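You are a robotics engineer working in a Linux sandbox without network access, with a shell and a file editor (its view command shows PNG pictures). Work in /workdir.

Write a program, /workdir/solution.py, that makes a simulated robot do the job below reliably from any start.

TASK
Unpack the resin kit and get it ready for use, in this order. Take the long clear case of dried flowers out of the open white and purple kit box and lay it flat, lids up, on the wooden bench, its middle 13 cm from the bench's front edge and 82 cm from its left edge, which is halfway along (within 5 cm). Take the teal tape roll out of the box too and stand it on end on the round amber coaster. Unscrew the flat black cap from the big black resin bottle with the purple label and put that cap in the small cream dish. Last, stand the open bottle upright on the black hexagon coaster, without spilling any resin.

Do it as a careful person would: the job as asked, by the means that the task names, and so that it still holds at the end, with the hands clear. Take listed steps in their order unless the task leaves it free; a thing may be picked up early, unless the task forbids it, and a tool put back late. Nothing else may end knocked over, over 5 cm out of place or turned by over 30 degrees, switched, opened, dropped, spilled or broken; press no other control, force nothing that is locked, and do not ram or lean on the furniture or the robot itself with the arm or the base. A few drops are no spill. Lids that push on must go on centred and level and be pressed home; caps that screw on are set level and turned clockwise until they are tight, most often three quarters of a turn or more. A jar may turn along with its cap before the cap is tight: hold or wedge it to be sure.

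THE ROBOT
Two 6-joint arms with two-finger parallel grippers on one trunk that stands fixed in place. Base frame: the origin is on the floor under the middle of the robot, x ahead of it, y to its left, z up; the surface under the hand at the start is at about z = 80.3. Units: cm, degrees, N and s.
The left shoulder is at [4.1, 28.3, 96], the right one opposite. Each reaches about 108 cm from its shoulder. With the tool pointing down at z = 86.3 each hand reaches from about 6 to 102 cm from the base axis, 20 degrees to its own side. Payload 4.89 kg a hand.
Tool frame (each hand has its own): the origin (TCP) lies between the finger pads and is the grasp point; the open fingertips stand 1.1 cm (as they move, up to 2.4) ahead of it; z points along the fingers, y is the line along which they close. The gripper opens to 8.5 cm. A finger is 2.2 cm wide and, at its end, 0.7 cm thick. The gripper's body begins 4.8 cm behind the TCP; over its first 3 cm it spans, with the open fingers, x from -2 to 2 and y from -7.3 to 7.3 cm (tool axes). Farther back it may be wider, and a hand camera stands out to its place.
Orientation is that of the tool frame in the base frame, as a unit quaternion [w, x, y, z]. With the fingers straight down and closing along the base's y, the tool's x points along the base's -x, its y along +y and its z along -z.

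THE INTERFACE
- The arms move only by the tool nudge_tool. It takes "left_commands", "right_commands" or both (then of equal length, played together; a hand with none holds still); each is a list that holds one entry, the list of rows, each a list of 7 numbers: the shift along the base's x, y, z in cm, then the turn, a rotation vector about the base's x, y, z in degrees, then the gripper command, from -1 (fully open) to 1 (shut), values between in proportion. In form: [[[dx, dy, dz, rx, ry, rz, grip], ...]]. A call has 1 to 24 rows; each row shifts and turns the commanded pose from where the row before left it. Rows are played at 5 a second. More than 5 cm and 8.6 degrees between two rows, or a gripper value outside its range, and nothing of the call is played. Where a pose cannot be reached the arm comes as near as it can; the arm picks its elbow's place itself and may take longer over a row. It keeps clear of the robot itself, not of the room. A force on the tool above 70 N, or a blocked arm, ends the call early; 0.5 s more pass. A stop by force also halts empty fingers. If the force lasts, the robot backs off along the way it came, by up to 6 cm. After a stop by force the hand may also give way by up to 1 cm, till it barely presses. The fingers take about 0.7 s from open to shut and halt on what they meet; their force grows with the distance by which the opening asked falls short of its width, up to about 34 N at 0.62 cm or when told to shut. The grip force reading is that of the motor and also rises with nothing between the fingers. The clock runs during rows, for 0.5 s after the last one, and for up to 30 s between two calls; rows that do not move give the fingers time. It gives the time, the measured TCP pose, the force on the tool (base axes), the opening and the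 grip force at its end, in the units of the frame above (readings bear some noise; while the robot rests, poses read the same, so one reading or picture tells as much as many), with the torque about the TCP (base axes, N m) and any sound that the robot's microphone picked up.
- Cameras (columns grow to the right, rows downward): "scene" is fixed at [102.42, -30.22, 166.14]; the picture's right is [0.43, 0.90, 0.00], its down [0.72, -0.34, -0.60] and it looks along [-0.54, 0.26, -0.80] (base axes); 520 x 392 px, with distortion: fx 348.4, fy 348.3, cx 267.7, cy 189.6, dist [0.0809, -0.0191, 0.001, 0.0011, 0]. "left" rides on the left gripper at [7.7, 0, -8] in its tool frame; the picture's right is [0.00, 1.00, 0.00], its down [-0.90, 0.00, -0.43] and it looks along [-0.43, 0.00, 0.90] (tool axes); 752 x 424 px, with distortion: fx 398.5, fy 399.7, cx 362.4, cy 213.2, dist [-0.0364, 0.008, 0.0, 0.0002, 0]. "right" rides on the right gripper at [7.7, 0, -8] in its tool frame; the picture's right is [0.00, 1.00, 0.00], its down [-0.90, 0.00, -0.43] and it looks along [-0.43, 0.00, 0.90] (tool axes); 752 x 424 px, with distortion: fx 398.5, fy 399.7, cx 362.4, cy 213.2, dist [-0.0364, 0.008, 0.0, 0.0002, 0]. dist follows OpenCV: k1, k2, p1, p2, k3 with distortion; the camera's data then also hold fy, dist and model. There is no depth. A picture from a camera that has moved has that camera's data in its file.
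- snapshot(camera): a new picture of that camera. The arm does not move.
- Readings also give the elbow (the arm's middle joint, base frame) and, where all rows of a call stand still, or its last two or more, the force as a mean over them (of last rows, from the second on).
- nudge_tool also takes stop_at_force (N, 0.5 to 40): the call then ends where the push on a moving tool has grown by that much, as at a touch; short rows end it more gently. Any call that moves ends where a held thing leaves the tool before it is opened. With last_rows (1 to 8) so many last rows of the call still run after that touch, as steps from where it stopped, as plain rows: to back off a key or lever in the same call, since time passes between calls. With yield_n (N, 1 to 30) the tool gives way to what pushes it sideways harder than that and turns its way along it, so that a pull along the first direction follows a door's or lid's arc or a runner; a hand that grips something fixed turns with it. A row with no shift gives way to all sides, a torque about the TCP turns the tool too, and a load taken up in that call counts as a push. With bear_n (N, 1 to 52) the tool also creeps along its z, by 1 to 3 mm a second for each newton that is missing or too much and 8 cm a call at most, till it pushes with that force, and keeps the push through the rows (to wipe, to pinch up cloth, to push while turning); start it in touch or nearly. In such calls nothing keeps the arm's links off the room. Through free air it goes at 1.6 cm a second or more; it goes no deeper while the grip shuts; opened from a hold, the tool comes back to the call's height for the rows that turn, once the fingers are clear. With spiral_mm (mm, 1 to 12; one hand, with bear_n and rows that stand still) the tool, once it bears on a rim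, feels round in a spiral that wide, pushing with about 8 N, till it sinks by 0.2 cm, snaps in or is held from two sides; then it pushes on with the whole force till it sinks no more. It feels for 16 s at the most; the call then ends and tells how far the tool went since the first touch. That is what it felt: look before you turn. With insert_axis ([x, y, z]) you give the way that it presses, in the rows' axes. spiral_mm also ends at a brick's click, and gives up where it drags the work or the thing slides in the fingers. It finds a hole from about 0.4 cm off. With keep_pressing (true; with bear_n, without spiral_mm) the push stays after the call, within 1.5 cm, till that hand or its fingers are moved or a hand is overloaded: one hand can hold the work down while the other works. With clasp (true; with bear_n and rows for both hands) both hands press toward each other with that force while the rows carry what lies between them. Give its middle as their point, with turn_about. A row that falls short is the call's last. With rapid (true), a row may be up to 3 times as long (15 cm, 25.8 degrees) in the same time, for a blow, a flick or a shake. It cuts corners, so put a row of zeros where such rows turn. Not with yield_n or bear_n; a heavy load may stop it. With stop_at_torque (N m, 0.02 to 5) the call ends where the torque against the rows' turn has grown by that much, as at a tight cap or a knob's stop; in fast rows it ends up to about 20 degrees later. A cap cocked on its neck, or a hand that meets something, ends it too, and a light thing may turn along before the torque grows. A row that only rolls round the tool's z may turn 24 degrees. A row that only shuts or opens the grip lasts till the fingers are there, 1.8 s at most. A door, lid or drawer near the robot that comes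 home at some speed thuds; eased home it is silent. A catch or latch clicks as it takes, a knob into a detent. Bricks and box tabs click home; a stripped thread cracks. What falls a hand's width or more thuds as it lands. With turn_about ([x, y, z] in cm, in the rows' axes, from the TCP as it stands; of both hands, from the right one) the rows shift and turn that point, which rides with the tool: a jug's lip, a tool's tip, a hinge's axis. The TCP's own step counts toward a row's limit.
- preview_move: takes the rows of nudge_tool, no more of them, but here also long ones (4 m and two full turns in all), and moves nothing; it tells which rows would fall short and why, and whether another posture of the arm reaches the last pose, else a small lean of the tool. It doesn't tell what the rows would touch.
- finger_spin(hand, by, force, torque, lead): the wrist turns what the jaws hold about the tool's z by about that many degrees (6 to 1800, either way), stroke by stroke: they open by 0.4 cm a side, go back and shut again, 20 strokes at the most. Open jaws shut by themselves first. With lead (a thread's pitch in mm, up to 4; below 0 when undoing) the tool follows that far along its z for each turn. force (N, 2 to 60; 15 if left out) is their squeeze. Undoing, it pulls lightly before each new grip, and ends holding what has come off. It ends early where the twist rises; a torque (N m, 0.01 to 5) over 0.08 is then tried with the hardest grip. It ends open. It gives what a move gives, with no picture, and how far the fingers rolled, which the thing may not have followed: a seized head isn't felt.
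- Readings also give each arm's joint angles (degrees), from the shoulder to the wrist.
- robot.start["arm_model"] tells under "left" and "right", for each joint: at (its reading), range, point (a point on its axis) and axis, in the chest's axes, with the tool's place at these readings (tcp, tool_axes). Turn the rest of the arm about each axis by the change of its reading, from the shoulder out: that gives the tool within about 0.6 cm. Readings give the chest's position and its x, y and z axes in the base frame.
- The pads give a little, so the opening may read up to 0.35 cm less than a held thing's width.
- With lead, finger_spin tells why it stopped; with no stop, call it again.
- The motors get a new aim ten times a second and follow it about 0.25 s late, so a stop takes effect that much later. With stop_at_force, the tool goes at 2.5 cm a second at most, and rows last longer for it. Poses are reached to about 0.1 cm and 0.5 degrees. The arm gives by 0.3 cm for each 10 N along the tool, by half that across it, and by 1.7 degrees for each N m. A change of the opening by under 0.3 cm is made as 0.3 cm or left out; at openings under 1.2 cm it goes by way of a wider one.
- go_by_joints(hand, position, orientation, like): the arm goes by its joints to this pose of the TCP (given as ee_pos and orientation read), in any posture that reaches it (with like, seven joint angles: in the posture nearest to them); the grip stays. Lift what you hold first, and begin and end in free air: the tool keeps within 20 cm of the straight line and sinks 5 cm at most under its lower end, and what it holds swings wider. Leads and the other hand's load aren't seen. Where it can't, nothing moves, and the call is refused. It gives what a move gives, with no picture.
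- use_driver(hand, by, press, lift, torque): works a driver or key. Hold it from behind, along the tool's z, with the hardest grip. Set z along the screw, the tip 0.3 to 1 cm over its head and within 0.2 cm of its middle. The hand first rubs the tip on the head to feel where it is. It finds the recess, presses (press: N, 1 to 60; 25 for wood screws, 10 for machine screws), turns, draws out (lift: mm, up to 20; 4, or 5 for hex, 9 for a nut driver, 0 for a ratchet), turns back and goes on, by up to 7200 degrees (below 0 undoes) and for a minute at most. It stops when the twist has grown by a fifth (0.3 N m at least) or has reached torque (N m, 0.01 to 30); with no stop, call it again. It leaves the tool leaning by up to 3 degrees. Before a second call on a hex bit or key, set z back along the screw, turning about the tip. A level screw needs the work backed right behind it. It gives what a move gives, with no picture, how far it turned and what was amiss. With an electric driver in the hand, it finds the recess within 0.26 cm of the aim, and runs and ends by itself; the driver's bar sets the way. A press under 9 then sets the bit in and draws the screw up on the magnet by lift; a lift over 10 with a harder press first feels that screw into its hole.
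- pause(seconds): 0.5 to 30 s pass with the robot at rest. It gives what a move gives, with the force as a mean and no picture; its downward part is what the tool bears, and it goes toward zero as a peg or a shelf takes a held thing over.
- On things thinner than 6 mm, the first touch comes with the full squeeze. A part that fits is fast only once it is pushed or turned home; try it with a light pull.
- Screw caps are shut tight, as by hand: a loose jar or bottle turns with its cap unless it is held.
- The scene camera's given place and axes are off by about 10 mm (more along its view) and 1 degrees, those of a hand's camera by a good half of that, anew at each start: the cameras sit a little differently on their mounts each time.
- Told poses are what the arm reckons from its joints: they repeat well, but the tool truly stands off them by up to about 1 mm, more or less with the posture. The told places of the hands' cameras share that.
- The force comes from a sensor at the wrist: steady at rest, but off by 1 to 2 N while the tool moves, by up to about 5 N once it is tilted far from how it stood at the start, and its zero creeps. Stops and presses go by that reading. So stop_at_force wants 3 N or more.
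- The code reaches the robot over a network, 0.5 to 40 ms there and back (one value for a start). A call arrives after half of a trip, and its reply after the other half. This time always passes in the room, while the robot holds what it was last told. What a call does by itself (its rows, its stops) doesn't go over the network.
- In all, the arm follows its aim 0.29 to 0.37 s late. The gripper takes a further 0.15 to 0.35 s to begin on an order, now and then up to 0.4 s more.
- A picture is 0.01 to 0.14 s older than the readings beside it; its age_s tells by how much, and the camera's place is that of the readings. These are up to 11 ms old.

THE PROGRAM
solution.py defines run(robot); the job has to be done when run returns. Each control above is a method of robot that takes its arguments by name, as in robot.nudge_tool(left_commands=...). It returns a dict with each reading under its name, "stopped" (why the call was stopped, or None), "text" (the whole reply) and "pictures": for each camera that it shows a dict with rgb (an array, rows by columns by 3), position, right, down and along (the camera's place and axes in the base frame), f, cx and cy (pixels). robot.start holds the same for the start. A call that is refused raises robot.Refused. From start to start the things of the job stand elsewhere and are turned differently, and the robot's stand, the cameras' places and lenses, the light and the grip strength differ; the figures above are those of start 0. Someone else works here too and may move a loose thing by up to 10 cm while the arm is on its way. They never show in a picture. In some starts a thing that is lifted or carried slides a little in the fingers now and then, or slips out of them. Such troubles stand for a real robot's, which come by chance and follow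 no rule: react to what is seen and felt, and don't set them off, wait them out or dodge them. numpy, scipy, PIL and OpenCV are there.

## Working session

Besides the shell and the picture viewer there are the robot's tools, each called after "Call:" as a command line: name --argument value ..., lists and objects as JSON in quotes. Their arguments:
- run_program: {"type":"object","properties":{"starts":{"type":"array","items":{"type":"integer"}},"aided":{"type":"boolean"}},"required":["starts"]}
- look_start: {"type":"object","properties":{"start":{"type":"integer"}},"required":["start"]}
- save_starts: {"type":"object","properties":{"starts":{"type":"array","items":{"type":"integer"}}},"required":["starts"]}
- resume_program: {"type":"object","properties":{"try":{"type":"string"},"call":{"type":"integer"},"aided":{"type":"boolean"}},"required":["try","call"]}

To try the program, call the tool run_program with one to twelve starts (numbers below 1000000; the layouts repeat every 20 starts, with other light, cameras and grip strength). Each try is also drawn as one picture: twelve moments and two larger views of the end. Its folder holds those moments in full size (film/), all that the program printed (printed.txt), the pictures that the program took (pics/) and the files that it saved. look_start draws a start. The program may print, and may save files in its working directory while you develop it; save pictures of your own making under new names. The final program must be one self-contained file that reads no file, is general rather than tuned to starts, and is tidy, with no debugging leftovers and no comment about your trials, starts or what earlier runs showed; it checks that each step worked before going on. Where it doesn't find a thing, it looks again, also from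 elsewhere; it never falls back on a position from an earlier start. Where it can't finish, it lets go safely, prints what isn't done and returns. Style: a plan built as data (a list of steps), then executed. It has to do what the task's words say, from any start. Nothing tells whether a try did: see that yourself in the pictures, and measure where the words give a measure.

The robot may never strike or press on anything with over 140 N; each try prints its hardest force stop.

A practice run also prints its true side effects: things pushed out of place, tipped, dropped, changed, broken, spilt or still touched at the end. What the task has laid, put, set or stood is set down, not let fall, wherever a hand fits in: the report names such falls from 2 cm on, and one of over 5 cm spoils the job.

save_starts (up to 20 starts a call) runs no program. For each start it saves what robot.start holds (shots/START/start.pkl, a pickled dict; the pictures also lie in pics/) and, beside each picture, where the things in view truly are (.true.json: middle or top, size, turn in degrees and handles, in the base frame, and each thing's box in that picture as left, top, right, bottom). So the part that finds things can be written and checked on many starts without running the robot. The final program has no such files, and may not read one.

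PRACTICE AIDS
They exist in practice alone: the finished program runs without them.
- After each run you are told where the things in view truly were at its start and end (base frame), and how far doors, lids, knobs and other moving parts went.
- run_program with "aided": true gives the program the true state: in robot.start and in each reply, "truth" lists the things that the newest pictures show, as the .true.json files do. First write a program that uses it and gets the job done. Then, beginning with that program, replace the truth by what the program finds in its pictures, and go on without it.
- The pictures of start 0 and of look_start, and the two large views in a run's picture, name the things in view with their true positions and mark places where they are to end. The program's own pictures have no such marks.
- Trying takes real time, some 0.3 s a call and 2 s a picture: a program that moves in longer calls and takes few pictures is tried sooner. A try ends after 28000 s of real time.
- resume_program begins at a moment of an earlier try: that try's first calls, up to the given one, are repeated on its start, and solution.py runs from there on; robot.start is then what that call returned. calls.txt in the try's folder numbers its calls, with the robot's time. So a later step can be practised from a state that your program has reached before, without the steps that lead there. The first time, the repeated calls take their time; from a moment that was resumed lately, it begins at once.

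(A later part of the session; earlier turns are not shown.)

View /workdir/view/a.png

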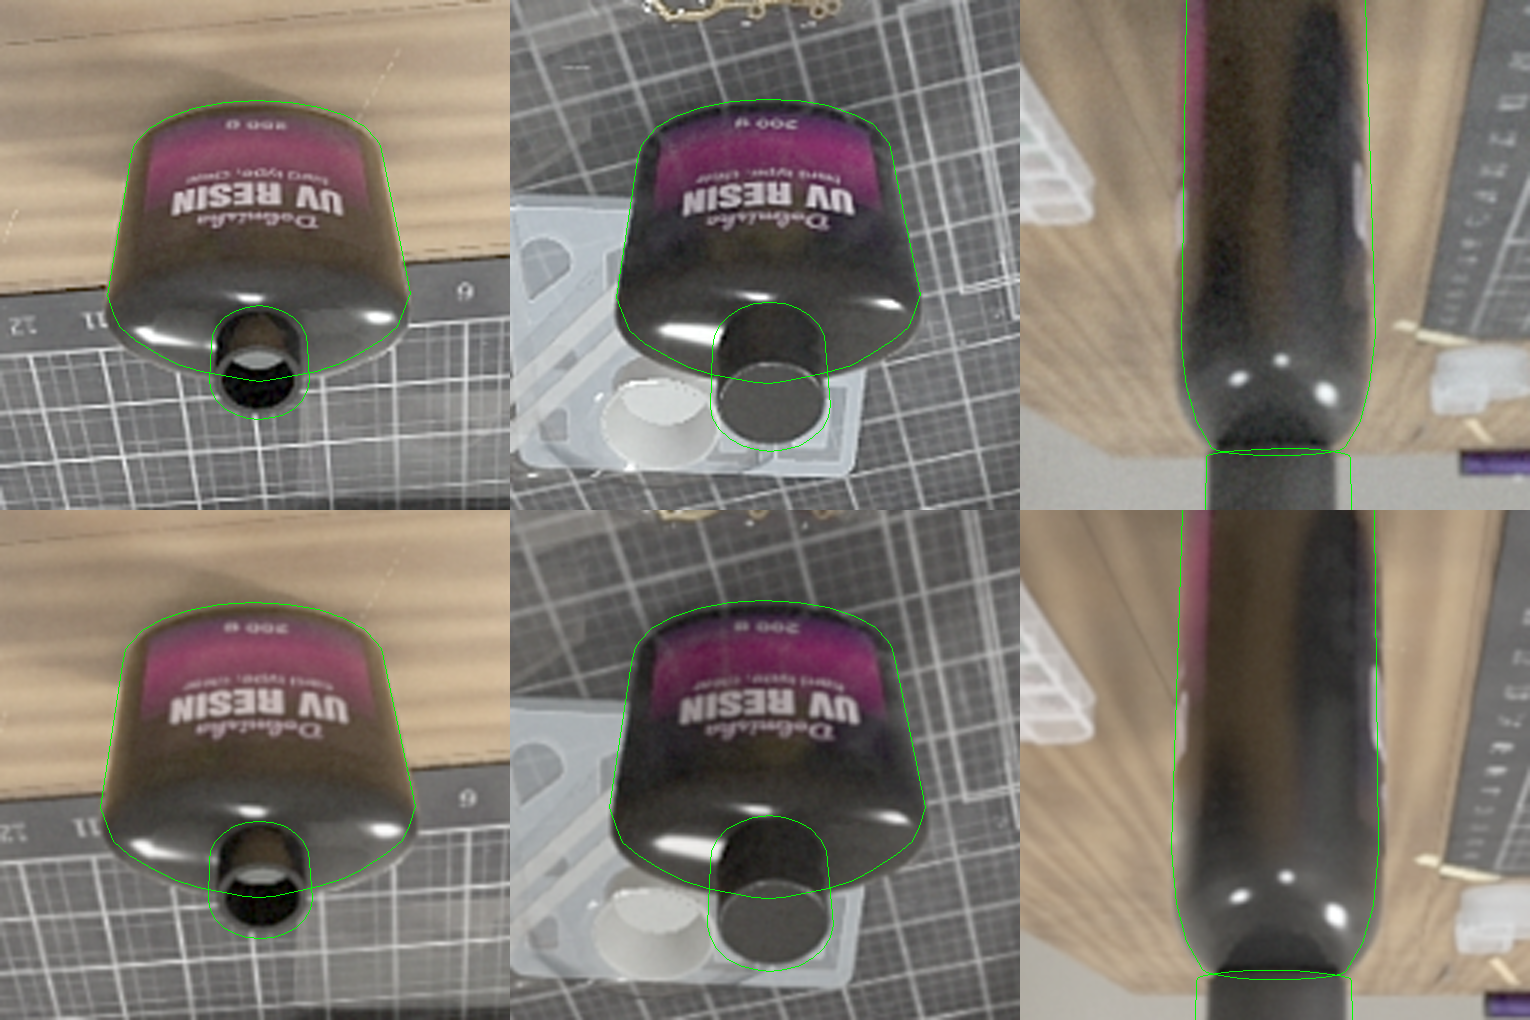

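```bash
cd /workdir; ls -la; cat p1_geom.py
```

```text
total 128
drwxr-xr-x  7 agent agent  4096 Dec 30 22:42 .
drwxr-xr-x 22 root  root   4096 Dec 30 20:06 ..
-rw-r--r--  1 agent agent  7446 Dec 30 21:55 aided1.py
-rw-r--r--  1 agent agent 10004 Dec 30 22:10 aided2_body.py
-rw-r--r--  1 agent agent  1900 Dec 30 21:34 base.py
-rw-r--r--  1 agent agent  2621 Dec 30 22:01 head1.py
-rw-r--r--  1 agent agent  1643 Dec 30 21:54 kin.py
-rw-r--r--  1 agent agent   168 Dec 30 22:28 logfix.py
-rw-r--r--  1 agent agent   535 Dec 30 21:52 m.py
-rw-r--r--  1 agent agent   275 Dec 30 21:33 mont.py
-rw-r--r--  1 agent agent  1924 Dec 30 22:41 mounts.pkl
-rw-r--r--  1 agent agent  9198 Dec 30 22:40 p1_geom.py
drwxr-xr-x  2 agent agent  4096 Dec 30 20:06 pics
drwxr-xr-x 15 agent agent  4096 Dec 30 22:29 runs
drwxr-xr-x 22 agent agent  4096 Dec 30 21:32 shots
-rw-r--r--  1 agent agent  1147 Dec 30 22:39 sn.py
-rw-r--r--  1 agent agent 12793 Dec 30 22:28 solution.py
drwxr-xr-x  3 agent agent  4096 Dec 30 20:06 start0
-rw-r--r--  1 agent agent   858 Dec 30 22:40 t_cal.py
-rw-r--r--  1 agent agent  3041 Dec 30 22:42 t_col.py
-rw-r--r--  1 agent agent   831 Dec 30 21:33 tab.py
-rw-r--r--  1 agent agent  1094 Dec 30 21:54 tri.py
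drwxr-xr-x  2 agent agent  4096 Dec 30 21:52 view
"""Unpack the resin kit: lay out the flower case and the tape roll, open the resin bottle and stand it on its coaster.

Lengths are in cm, angles in degrees and positions in the robot's base frame.
"""
from dataclasses import dataclass, replace
from functools import lru_cache
from itertools import combinations

import cv2
import numpy as np
from scipy.optimize import least_squares
from scipy.spatial.transform import Rotation

UP = np.array([0.0, 0.0, 1.0])
TOOL_DOWN = np.diag([-1.0, 1.0, -1.0])
CAMERA_AT = np.array([7.7, 0.0, -8.0])
CAMERA_LEAN = 25.5
FULL_OPENING = 8.5


# ---------------------------------------------------------------- geometry

def turn(axis, degrees):
    """Rotation matrix about the base's x, y or z axis."""
    c, s = np.cos(np.radians(degrees)), np.sin(np.radians(degrees))
    return np.array({"x": [[1, 0, 0], [0, c, -s], [0, s, c]],
                     "y": [[c, 0, s], [0, 1, 0], [-s, 0, c]],
                     "z": [[c, -s, 0], [s, c, 0], [0, 0, 1]]}[axis])


def pointing_down(yaw=0.0, pitch=0.0):
    """Tool axes with the camera looking towards yaw; a negative pitch swings the fingers that way too."""
    return turn("z", yaw) @ turn("y", pitch) @ TOOL_DOWN


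def heading(yaw):
    return turn("z", yaw)[:, 0]


def bearing(vector):
    return float(np.degrees(np.arctan2(vector[1], vector[0])))


def nearest_angle(angle, to, period=180.0):
    return (angle - to + period / 2) % period - period / 2 + to


def at_height(point, z):
    return np.array([point[0], point[1], z], float)


def gap(a, b):
    """Horizontal distance."""
    return float(np.hypot(a[0] - b[0], a[1] - b[1]))


def fingertip_lead(opening):
    """How far the fingertips stand ahead of the TCP: they swing forward on 5.7 cm links as they close."""
    return 5.715 * np.sqrt(1 - (opening / 11.43 - 0.096) ** 2) - 3.255


def view_pose(target, distance, yaw, lean):
    """Tool pose whose camera looks at the target from that distance, lean degrees off straight down."""
    axes = pointing_down(yaw, CAMERA_LEAN - lean)
    along = np.sin(np.radians(lean)) * heading(yaw) - np.cos(np.radians(lean)) * UP
    return np.asarray(target, float) - distance * along - axes @ CAMERA_AT, axes


def ring(a, b, z, n=24):
    t = np.linspace(0, 2 * np.pi, n, endpoint=False)
    return np.stack([a * np.cos(t), b * np.sin(t), np.full(n, float(z))], 1)


def sample(image, pixels):
    """Bilinear samples of an image at an (n, 2) array of pixels."""
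    px = np.asarray(pixels, np.float32)
    return cv2.remap(image, px[None, :, 0], px[None, :, 1], cv2.INTER_LINEAR)[0]


@dataclass(frozen=True)
class Grid:
    """A horizontal raster: rows run along x, columns along y."""
    corner: tuple
    shape: tuple
    cell: float

    @staticmethod
    def around(centre, half_x, half_y, cell):
        shape = (2 * int(half_x / cell) + 1, 2 * int(half_y / cell) + 1)
        return Grid((centre[0] - shape[0] // 2 * cell, centre[1] - shape[1] // 2 * cell), shape, cell)

    def place(self, row, column, z=0.0):
        x, y = self.corner[0] + row * self.cell, self.corner[1] + column * self.cell
        return np.stack([x, y, np.full(np.shape(x), float(z))], -1)

    def index(self, points):
        """Rows and columns of the cells nearest to the points."""
        cells = np.rint((np.asarray(points)[..., :2] - self.corner) / self.cell).astype(int)
        cells = np.clip(cells, 0, np.array(self.shape) - 1)
        return cells[..., 0], cells[..., 1]

    def points(self, z=0.0):
        return self.place(*np.indices(self.shape), z)


# ---------------------------------------------------------------- pictures

class Shot:
    """A hand camera's picture with its geometry and the mask of what the fingers leave visible."""

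    def __init__(self, picture, opening, mount=np.zeros(6)):
        self.rgb = np.ascontiguousarray(picture["rgb"])
        self.focal = np.array([picture["f"], picture.get("fy", picture["f"])], float)
        self.centre = np.array([picture["cx"], picture["cy"]], float)
        self.dist = np.array(picture.get("dist", np.zeros(5)), float)
        self.told_position = np.array(picture["position"], float)
        axes = np.array([picture["right"], picture["down"], picture["along"]], float).T
        self.told_axes = Rotation.from_matrix(axes).as_matrix()
        self.set_mount(mount)
        self.clear = self._clear_of_fingers(opening, mount)

    def set_mount(self, mount):
        """Correct the told pose by the mount's shift and turn, both in the camera's own axes."""
        self.position = self.told_position + self.told_axes @ mount[:3]
        self.axes = self.told_axes @ Rotation.from_rotvec(mount[3:], degrees=True).as_matrix()

    def _clear_of_fingers(self, opening, mount):
        tool_axes = self.told_axes @ np.array([[0, 1, 0], [-0.903, 0, -0.43], [-0.43, 0, 0.903]])
        tip, inner = fingertip_lead(opening), opening / 2
        pad = [(x, inner + y, tip + z) for x in (-1.2, 1.2) for y in (-0.1, 0.9) for z in (0.1, -5.0)]
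        link = [(x, inner + y, tip + z) for x in (-1.5, 1.7) for y, z in ((0, -3.4), (2.4, -2.6), (5, -6.5), (-1, -6.5))]
        clear = np.ones(self.rgb.shape[:2], np.uint8)
        for side in (1, -1):
            for part in (pad, link):
                points = self.told_position + (np.array(part) * [1, side, 1] - CAMERA_AT) @ tool_axes.T
                cv2.fillConvexPoly(clear, cv2.convexHull(self.project(points).astype(np.int32)), 0)
        margin = 9 if np.any(mount) else 51
        clear[[0, -1]] = clear[:, [0, -1]] = 1
        clear = cv2.erode(clear, np.ones((margin, margin), np.uint8))
        clear[[0, -1]] = clear[:, [0, -1]] = 0
        return clear.astype(np.float32)

    def project(self, points):
        local = (np.asarray(points, float) - self.position) @ self.axes
        flat = np.clip(local[..., :2] / np.maximum(local[..., 2:], 0.5), -2.0, 2.0)
        x, y = flat[..., 0], flat[..., 1]
        k1, k2, p1, p2, k3 = self.dist
        r2 = np.minimum(x * x + y * y, 2.0)
        radial = 1 + r2 * (k1 + r2 * (k2 + r2 * k3))
        bent = np.stack([x * radial + 2 * p1 * x * y + p2 * (r2 + 2 * x * x),
                         y * radial + 2 * p2 * x * y + p1 * (r2 + 2 * y * y)], -1)
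        return bent * self.focal + self.centre

    def local_rays(self, pixels):
        """Unit rays through the pixels, in the camera's own axes."""
        bent = (np.asarray(pixels, float).reshape(-1, 1, 2) - self.centre) / self.focal
        rays = np.c_[cv2.undistortPoints(bent, np.eye(3), self.dist)[:, 0], np.ones(len(bent))]
        return rays / np.linalg.norm(rays, axis=1, keepdims=True)

    def plan_view(self, image, grid, z):
        """The image laid onto the level plane at z, and where that is valid."""
        px = self.project(grid.points(z)).astype(np.float32)
        valid = cv2.remap(self.clear, px[..., 0], px[..., 1], cv2.INTER_LINEAR) > 0.99
        return cv2.remap(image, px[..., 0], px[..., 1], cv2.INTER_LINEAR), valid


def closest_approach(origin_a, ray_a, origin_b, ray_b):
    """For pairs of rays: the signed distance by which they miss each other, and the point between them."""
    normal = np.cross(ray_a, ray_b)
    size = np.linalg.norm(normal, axis=1) + 1e-9
    between = origin_b - origin_a
    reach = np.sum(np.cross(between, ray_b) * normal, 1) / size ** 2
    miss = np.sum(between * normal, 1) / size
    return miss, origin_a + reach[:, None] * ray_a + (miss / size / 2)[:, None] * normal


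def calibrate(shots, surface_z):
    """Find how the camera sits on its mount, so that rays to the same detail meet.

    Returns the mount's correction and the matched details' places, or None if too few agree.
    """
    sift = cv2.SIFT_create(nfeatures=2500, contrastThreshold=0.015)
    features = []
    for shot in shots:
        grey = cv2.cvtColor(shot.rgb, cv2.COLOR_RGB2GRAY)
        keys, descriptors = sift.detectAndCompute(grey, shot.clear.astype(np.uint8))
        if len(keys) > 10:
            features.append((shot, shot.local_rays([k.pt for k in keys]), descriptors))
    pairs = []
    for (a, rays_a, marks_a), (b, rays_b, marks_b) in combinations(features, 2):
        found = [(m.queryIdx, m.trainIdx) for m, n in cv2.BFMatcher().knnMatch(marks_a, marks_b, k=2)
                 if m.distance < 0.75 * n.distance]
        if found:
            i, j = np.array(found).T
            pairs.append((a, rays_a[i], b, rays_b[j]))
    if not pairs:
        return None

    def meet(mount):
        for shot in shots:
            shot.set_mount(mount)
        met = [closest_approach(a.position, rays_a @ a.axes.T, b.position, rays_b @ b.axes.T)
               for a, rays_a, b, rays_b in pairs]
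        return np.concatenate([m[0] for m in met]), np.concatenate([m[1] for m in met])

    mount = np.zeros(6)
    for tolerance in (2.5, 0.6, 0.2):
        miss, points = meet(mount)
        keep = (np.abs(miss) < tolerance) & (np.abs(points[:, 2] - surface_z - 5) < 9)
        if keep.sum() < 40:
            return None
        mount = least_squares(lambda m: np.r_[meet(m)[0][keep], 0.05 * m], mount,
                              loss="cauchy", f_scale=tolerance / 4).x
    return mount, meet(mount)[1][keep]
```

```bash
cd /workdir; cat head1.py; cat aided2_body.py; cat logfix.py; cat sn.py; cat m.py; cat t_cal.py; ls runs
```

```text
import numpy as np, cv2, pickle, time
from scipy.spatial.transform import Rotation as Rot

DOWN = np.array([[-1., 0, 0], [0, 1, 0], [0, 0, -1]])
def rot(axis, deg):
    return Rot.from_euler(axis, deg, degrees=True).as_matrix()
def down(yaw=0, pitch=0):
    return rot('z', yaw) @ rot('y', pitch) @ DOWN
def tip(w):
    return 1.1 + 5.715 * (np.sqrt(1 - (w / 11.43 - 0.096) ** 2) - 0.762)
def wrap(a, c=0, per=180):
    return (a - c + per / 2) % per - per / 2 + c
class Rig:
    def __init__(s, robot):
        s.robot = robot; s.last = robot.start; s.grip = {'left': -1., 'right': -1.}; s.n=0; s.T={}
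        s.note(robot.start)
    def note(s, r):
        for t in r.get('truth', []):
            o = s.T.get(t['name'])
            s.T[t['name']] = t
    def pose(s, h):
        w, x, y, z = s.last[h + '_orientation']
        return np.array(s.last[h + '_ee_pos'], float), Rot.from_quat([x, y, z, w]).as_matrix()
    def log(s, tag, h):
        r = s.last
        print(f"{r['time_s']:6.1f} {tag:12s} {h} p={r[h+'_ee_pos']} F={r[h+'_wrist_force']} T={r[h+'_torque']} w={r[h+'_width']} gf={r[h+'_grip_force']}", r['stopped'] or '', [f'{k}: {v}' for k, v in r.items() if 'reach' in k or 'sound' in k or 'heard' in k] or '')
    def move(s, h, p=None, R=None, step=4.0, turn=8.0, tag='move', **kw):
        p0, R0 = s.pose(h)
        dp = np.zeros(3) if p is None else np.array(p, float) - p0
        dr = np.zeros(3) if R is None else Rot.from_matrix(R @ R0.T).as_rotvec(degrees=True)
        n = max(1, int(np.ceil(np.linalg.norm(dp) / step)), int(np.ceil(np.linalg.norm(dr) / turn)))
        left = n
        while left > 0:
            k = min(24, left); left -= k
            s.last = s.robot.nudge_tool(**{h + '_commands': [[[*map(float, dp / n), *map(float, dr / n), s.grip[h]]] * k]}, **kw)
            s.note(s.last)
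            if s.last['stopped']: break
        s.log(tag, h)
        return s.last
    def jaws(s, h, w):
        s.grip[h] = float(np.clip(1 - 2 * w / 8.5, -1, 1))
        s.last = s.robot.nudge_tool(**{h + '_commands': [[[0, 0, 0, 0, 0, 0, s.grip[h]]] * 3]})
        s.log('jaws', h)
    def snap(s, cam, tag=''):
        r = s.robot.snapshot(camera=cam); s.note(r)
        p = r['pictures'][cam]
        pickle.dump(dict(pic=p, pose=s.pose(cam) if cam!='scene' else None, truth=r.get('truth')), open(f'snap_{s.n:02d}_{cam}_{tag}.pkl', 'wb')); s.n+=1
        return r
    def c(s, n): return np.array(s.T[n].get('centre', s.T[n].get('top')))
    def show(s, n): print('      TRUE', n, s.T[n]['centre'], s.T[n]['yaw'], s.T[n]['tilt'])

HOME = {'left': (50, 35, 105), 'right': (50, -42, 105)}
HOME = {'left': (45, 40, 112), 'right': (45, -45, 112)}
CAM = np.array([7.7, 0, -8]); ALONG = np.array([-0.43, 0, 0.903]); Z = np.array([0, 0, 1.])
def view(target, dist, yaw=0, lean=0):
    R = down(yaw, 25.5 - lean)
    return np.array(target, float) - dist * (R @ ALONG) - R @ CAM, R
MAIN = ['dried flower case','teal tape roll','amber resin coaster','black resin bottle','flat black cap','cream trinket dish','black hexagon coaster']
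class R2(Rig):
    held = None
    def note(s, r):
        for t in r.get('truth', []):
            o = s.T.get(t['name']); n = t['name']
            if o and n in MAIN and n != s.held and not (n == 'flat black cap' and s.held == 'black resin bottle'):
                if np.linalg.norm(np.array(t['centre']) - o['centre']) > 0.8:
                    print('   ### MOVED', n, o['centre'], o['yaw'], '->', t['centre'], t['yaw'], t['tilt'], 'hands', r.get('left_ee_pos', s.last['left_ee_pos']), r.get('right_ee_pos', s.last['right_ee_pos']))
            s.T[n] = t
    def log(s, tag, h):
        r = s.last
        x = ''
        if s.held:
            p, R = s.pose(h); t = s.T[s.held]
            x = f"rel={(R.T @ (np.array(t['centre']) - p)).round(1).tolist()} yaw={t['yaw']} tilt={t['tilt']}"
        st = (r['stopped'] or '').replace('the force on the tool changed by as much as was asked', 'TOUCH').replace("; the commanded pose now lies on the row's line, as far along as the tool got", '')
        extra = [f'{k}: {v}' for k, v in r.items() if not k.startswith(('left_', 'right_', 'chest', 'left joints', 'right joints')) and k not in ('text', 'stopped', 'time_s', 'truth', 'pictures')]
        print(f"{r['time_s']:6.1f} {tag:6s} {h[0]} p={r[h+'_ee_pos']} F={r[h+'_wrist_force']} Tz={r[h+'_torque'][2]} w={r[h+'_width']}", x, st, extra or '')
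    def snap(s, cam, tag=''):
        r = s.robot.snapshot(camera=cam); s.note(r)
        p = r['pictures'][cam]
        pickle.dump(dict(pic=p, pose=s.pose(cam) if cam!='scene' else None, truth=list(s.T.values()), seen=[t['name'] for t in r.get('truth', [])], width=s.last.get(cam+'_width')), open(f'snap_{s.n:02d}_{cam}_{tag}.pkl', 'wb')); s.n+=1
        return r
class Lost(Exception): pass
def carry(g, h, p, R=None, **kw):
    r = g.move(h, p, R, **kw)
    if r[h + '_width'] < 1 or (r['stopped'] and 'changed by as much' not in r['stopped']):
        print('   ### SLIP', r['stopped'])
        g.last = g.robot.pause(seconds=1); g.note(g.last); g.show(g.held); g.held = None
        g.jaws(h, 8.5); g.move(h, g.pose(h)[0] + 12 * Z); g.snap(h, 'lost')
        raise Lost
def do_case(g, goal):
    N='dried flower case'; c = g.c(N)
    h = 'left' if c[1] > 0 else 'right'
    g.jaws(h, 8.5)
    g.move(h, *view(c, 28, 0, 35)); g.snap(h, 'caseA'); c = g.c(N)
    R = down(wrap(g.T[N]['yaw'], -90 if h == 'left' else 90))
    g.move(h, (c[0] - 3, c[1], c[2] + 11), R); g.snap(h, 'caseB'); c = g.c(N)
    if g.T[N]['tilt'] > 15: print('   ### TILTED'); return
    R = down(wrap(g.T[N]['yaw'], -90 if h == 'left' else 90))
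    z = g.T[N]['foot_top_z'][0] + 0.15 + tip(5.3)
    g.jaws(h, 7.2)
    g.move(h, (c[0], c[1], z + 2.5), R)
    g.move(h, (c[0], c[1], z), R, step=0.5, stop_at_force=4); g.snap(h, 'caseC')
    g.jaws(h, 0); g.held = N
    carry(g, h, (c[0], c[1], z + 3), step=1)
    if z > 84: carry(g, h, (c[0]-12, c[1], z + 3), step=1.5); carry(g, h, (c[0]-13, c[1], 85), step=1.5)
    carry(g, h, (goal[0], goal[1], 85), step=1.5); g.snap(h, 'caseHeld')
    carry(g, h, (goal[0], goal[1], 81.5), step=0.3, stop_at_force=4)
    g.jaws(h, 7); g.held = None
    g.move(h, g.pose(h)[0] + 14 * Z); g.snap(h, 'caseLaid')
    g.move(h, HOME[h], down())
def do_tape(g, goal):
    h = 'left'; N = 'teal tape roll'; c = g.c(N); R = down(-90)
    g.jaws(h, 8.5)
    g.move(h, *view(c, 28, 0, 35)); g.snap(h, 'tapeA'); c = g.c(N)
    g.move(h, (c[0] - 4, c[1]+1, c[2] + 12), R); g.snap(h, 'tapeB'); c = g.c(N)
    if 15 < g.T[N]['tilt'] < 165: print('   ### TILTED'); return
    g.jaws(h, 7)
    g.move(h, (c[0], c[1], c[2] + 5.3), R)
    g.move(h, (c[0], c[1], c[2] + 1.2), R, step=0.7, stop_at_force=4); g.snap(h, 'tapeC')
    g.jaws(h, 0); g.held = N
    carry(g, h, (c[0], c[1], 91.5 if c[2] > 84 else 86), step=1)
    if c[2] > 84: carry(g, h, (c[0]-13, c[1], 91.5), step=1.5); carry(g, h, (c[0]-14, c[1], 86), step=1.5)
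    a = g.c('amber resin coaster')
    carry(g, h, (a[0], a[1]-6, 86), step=1.5); g.snap(h, 'amberHeld'); a = g.c('amber resin coaster')
    carry(g, h, (a[0], a[1], 85.5), step=1.5); g.snap(h, 'amberOver'); a = g.c('amber resin coaster')
    carry(g, h, (a[0], a[1], 85.5), step=1.5)
    carry(g, h, (a[0], a[1], 83.5), step=0.3, stop_at_force=4)
    g.jaws(h, 7); g.held = None
    g.move(h, g.pose(h)[0] + 14 * Z); g.snap(h, 'tapeStood')
    g.move(h, HOME[h], down())
def pick_bottle(g, tag):
    h = 'right'; N = 'black resin bottle'; c = g.c(N)
    g.jaws(h, 8.5)
    g.move(h, g.pose(h)[0] * [1, 1, 0] + [0, 0, 104])
    g.move(h, *view([c[0], c[1], 87], 32, wrap(g.T[N]['yaw'] + 90, 0), 35)); g.snap(h, tag + 'A'); c = g.c(N)
    R = down(wrap(g.T[N]['yaw'], 90))
    g.move(h, (c[0], c[1], 101), R); g.snap(h, tag + 'B'); c = g.c(N)
    if g.T[N]['tilt'] > 15: print('   ### TILTED'); return False
    R = down(wrap(g.T[N]['yaw'], 90))
    g.jaws(h, 7)
    g.move(h, (c[0], c[1], 96), R)
    g.move(h, (c[0], c[1], c[2] + 2.6), R, step=0.7, stop_at_force=4); g.snap(h, tag + 'C')
    g.jaws(h, 0); g.held = N
    carry(g, h, (c[0], c[1], 90.2), step=0.7)
    return True
def set_bottle(g, tag):
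    h = 'right'
    carry(g, h, g.pose(h)[0] - 3 * Z, step=0.3, stop_at_force=4)
    g.jaws(h, 7); g.held = None
    g.move(h, g.pose(h)[0] + 13 * Z); g.snap(h, tag)
def do_bring(g, goal):
    hx = g.c('black hexagon coaster'); d = g.c('cream trinket dish'); a = g.c('amber resin coaster')
    for off in ([9, 6], [9, 0], [9, -8], [9, -14], [-8, 0]):
        S = goal + [*off, 0]
        if np.linalg.norm((S - hx)[:2]) > 10 and np.linalg.norm((S - d)[:2]) > 12 and np.linalg.norm((S + [0, 10, 0] - a)[:2]) > 11: break
    if not pick_bottle(g, 'bottle'): return
    carry(g, 'right', (S[0], S[1], 90.2), down(85), step=1.5)
    set_bottle(g, 'bottleSet')
def do_cap(g, goal):
    h = 'right'; N = 'black resin bottle'; C = 'flat black cap'
    c = g.c(N); psi = wrap(g.T[N]['yaw'], -100)
    if g.T[N]['tilt'] > 15: return
    RL = down(psi, -50); u = np.array([np.cos(np.radians(psi)), np.sin(np.radians(psi)), 0])
    pl = np.array([c[0], c[1], 84.7]) - 1.6 * u
    g.jaws('left', 7)
    g.move('left', pl - 14 * RL[:, 2], RL); g.snap('left', 'prehold'); g.snap(h, 'prehold'); c = g.c(N); pl = np.array([c[0], c[1], 84.7]) - 1.6 * u
    g.move('left', pl - 7 * RL[:, 2], RL)
    g.move('left', pl, RL, step=1, stop_at_force=5)
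    g.jaws('left', 0); g.snap(h, 'held'); g.show(N)
    c = g.c(C); g.show(C)
    y0 = psi + 180 - 55
    g.jaws(h, 4.4)
    g.move(h, (c[0], c[1], 96), down(y0))
    g.move(h, (c[0], c[1], c[2] - 0.9 + tip(2.8)), down(y0), step=0.7, stop_at_force=4); g.snap(h, 'atcap')
    free = False
    for k in range(8):
        g.jaws(h, 0)
        rows = [[0, 0, 0.3 / 36 * 1.0, 0, 0, 10, 1]] * 11
        g.last = g.robot.nudge_tool(right_commands=[rows + [[0, 0, 0, 0, 0, 0, 1]] * 2]); g.note(g.last); g.log('turn', h); g.show(C)
        if k >= 2:
            z0 = g.pose(h)[0]
            g.held = C
            r = g.move(h, z0 + 0.8 * Z, step=0.15, stop_at_force=5, tag='pull')
            if not r['stopped']: free = True; break
            g.held = None
            g.move(h, z0)
        g.jaws(h, 4.0)
        g.last = g.robot.nudge_tool(right_commands=[[[0, 0, 0, 0, 0, -22, g.grip[h]]] * 5]); g.note(g.last); g.log('back', h)
    g.show(N)
    try:
        carry(g, h, g.pose(h)[0] + 2 * Z, step=0.5, stop_at_force=8); g.snap(h, 'capHeld')
        p = g.pose(h)[0] + 9 * u
        carry(g, h, p, down(psi + 180), step=1.5)
        d = g.c('cream trinket dish')
        carry(g, h, (d[0] + 5, d[1], 86.5), down(0), step=1.5); g.snap(h, 'dishHeld'); d = g.c('cream trinket dish')
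        carry(g, h, (d[0], d[1], 85), step=1.5); g.snap(h, 'dishOver'); d = g.c('cream trinket dish')
        carry(g, h, (d[0], d[1], 85), step=1.5)
        carry(g, h, (d[0], d[1], 81.5), step=0.3, stop_at_force=4)
        g.jaws(h, 3.6); g.held = None
        g.move(h, g.pose(h)[0] + 14 * Z); g.snap(h, 'capIn'); g.show(C)
    except Lost: pass
    g.jaws('left', 7)
    g.move('left', pl - 14 * RL[:, 2], RL, step=2); g.show(N)
    g.move('left', HOME['left'], down())
def do_stand(g, goal):
    h = 'right'
    if not pick_bottle(g, 'open'): return
    hx = g.c('black hexagon coaster')
    carry(g, h, (hx[0], hx[1], 89.8), step=1.2); g.snap(h, 'hexOver'); hx = g.c('black hexagon coaster')
    carry(g, h, (hx[0], hx[1], 89.8), step=1.2)
    set_bottle(g, 'done')
    g.move(h, HOME[h], down())
def run(robot):
    g = R2(robot)
    for h in HOME: g.move(h, HOME[h], down())
    for h, s in (('left', 1), ('right', -1)):
        g.move(h, *view((46, 36 * s, 80), 55, 0, 0)); g.snap(h, 'front1')
        if h == 'left':
            r = robot.preview_move(left_commands=[[[10, 0, 0, 0, 0, 0, -1], [80, 0, 0, 0, 0, 0, -1]]]); print({k: v for k, v in r.items() if k not in ('truth',)})
            r = robot.preview_move(left_commands=[[[5, 0, 0, 0, 0, 20, -1]]]); print({k: v for k, v in r.items() if k not in ('truth',)})
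        g.move(h, *view((53, 28 * s, 80), 52, 0, 0)); g.snap(h, 'front2')
        g.move(h, *view((76, 20 * s - 5, 80), 52, 0, 25)); g.snap(h, 'back')
        t = (64, 18 * s - 8, 80)
        g.move(h, *view(t, 32, 70, 25)); g.snap(h, 'cal1')
        g.move(h, *view(t, 42, 0, 5)); g.snap(h, 'cal2')
        g.move(h, *view(t, 32, -70, 25)); g.snap(h, 'cal3')
        g.move(h, HOME[h], down())
    goal = g.c('dried flower case') + [43.5 - 74.6, -15.3, 0]
    for f in (do_case, do_tape, do_bring, do_cap, do_stand):
        for k in range(3):
            print('==', f.__name__)
            try: f(g, goal); break
            except Lost: pass
import builtins
_LOG = []
def print(*a):
    s = ' '.join(map(str, a))
    with open('log.txt', 'a') as f: f.write(s + '\n')
    if '###' in s: builtins.print(s[:260])
import sys,glob,pickle,cv2,numpy as np
def load(run,tag,k=0):
    fs=sorted(glob.glob(f'/workdir/runs/{run}/snap_*_{tag}.pkl'))
    return pickle.load(open(fs[k],'rb')) if len(fs)>k else None
def truth(d,n):
    for t in d['truth']:
        if t['name']==n: return t
def mont(ims,nc,out,sc=1):
    H=max(i.shape[0] for i in ims);W=max(i.shape[1] for i in ims)
    ims=[cv2.copyMakeBorder(i if i.ndim==3 else cv2.cvtColor(i,cv2.COLOR_GRAY2RGB),0,H-i.shape[0],0,W-i.shape[1],0) for i in ims]
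    while len(ims)%nc: ims.append(np.zeros_like(ims[0]))
    M=np.vstack([np.hstack(ims[i:i+nc]) for i in range(0,len(ims),nc)])
    if sc!=1: M=cv2.resize(M,None,fx=sc,fy=sc,interpolation=cv2.INTER_AREA if sc<1 else cv2.INTER_CUBIC)
    cv2.imwrite(out,M[...,::-1])
if __name__=='__main__':
    out,nc,sc=sys.argv[1],int(sys.argv[2]),float(sys.argv[3]); ims=[]
    for a in sys.argv[4:]:
        run,tags=a.split(':')
        for t in tags.split(','):
            k=0
            if '#' in t: t,k=t.split('#'); k=int(k)
            im=load(run,t,k)['pic']['rgb'].copy(); cv2.putText(im,t,(5,20),0,0.7,(255,255,0),2); ims.append(im)
    mont(ims,nc,out,sc)
import sys,cv2,numpy as np
# m.py out ncols scale files...
out,nc,sc=sys.argv[1],int(sys.argv[2]),float(sys.argv[3])
ims=[cv2.imread(f) for f in sys.argv[4:]]
H=max(i.shape[0] for i in ims);W=max(i.shape[1] for i in ims)
ims=[cv2.copyMakeBorder(i,0,H-i.shape[0],0,W-i.shape[1],0) for i in ims]
while len(ims)%nc: ims.append(np.zeros_like(ims[0]))
M=np.vstack([np.hstack(ims[i:i+nc]) for i in range(0,len(ims),nc)])
if sc!=1: M=cv2.resize(M,None,fx=sc,fy=sc,interpolation=cv2.INTER_AREA if sc<1 else cv2.INTER_CUBIC)
cv2.imwrite(out,M)
import glob,os,pickle,time,sys
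from p1_geom import *
from sn import *
runs=[os.path.basename(r) for r in sorted(glob.glob('runs/00[56]_*'))]
out={}
for run in runs:
  for h in ('left','right'):
    res=[]
    for tags in (['front1','front2','back','cal1','cal2','cal3'],['front2','back','cal1','cal3'],['cal1','cal2','cal3']):
        shots=[Shot(load(run,h+'_'+t)['pic'],8.5) for t in tags]
        t=time.time(); r=calibrate(shots,80.3)
        if r is None: print(run,h,None); continue
        m,P=r; res.append(m)
        z=P[:,2]; hist,e=np.histogram(z,np.arange(78,83,0.05)); 
        if len(res)==1: out[run,h]=m; print(run,h,m.round(2),len(P),'zmode %.2f'%(e[np.convolve(hist,[1,2,1],'same').argmax()]+.025),'%.1fs'%(time.time()-t),end=' ')
        else: print((m-res[0]).round(2),len(P),end=' ')
    print()
pickle.dump(out,open('mounts.pkl','wb'))
002_start0
003_start0
004_start0
005_start1
005_start7
006_start10
006_start2
006_start3
006_start4
006_start5
006_start6
006_start8
006_start9
```

```bash
cd /workdir; python sn.py view/a.png 2 1 006_start3:left_front1,right_front1,left_front2,right_front2,left_back,right_back
```

```text
(no output)
```

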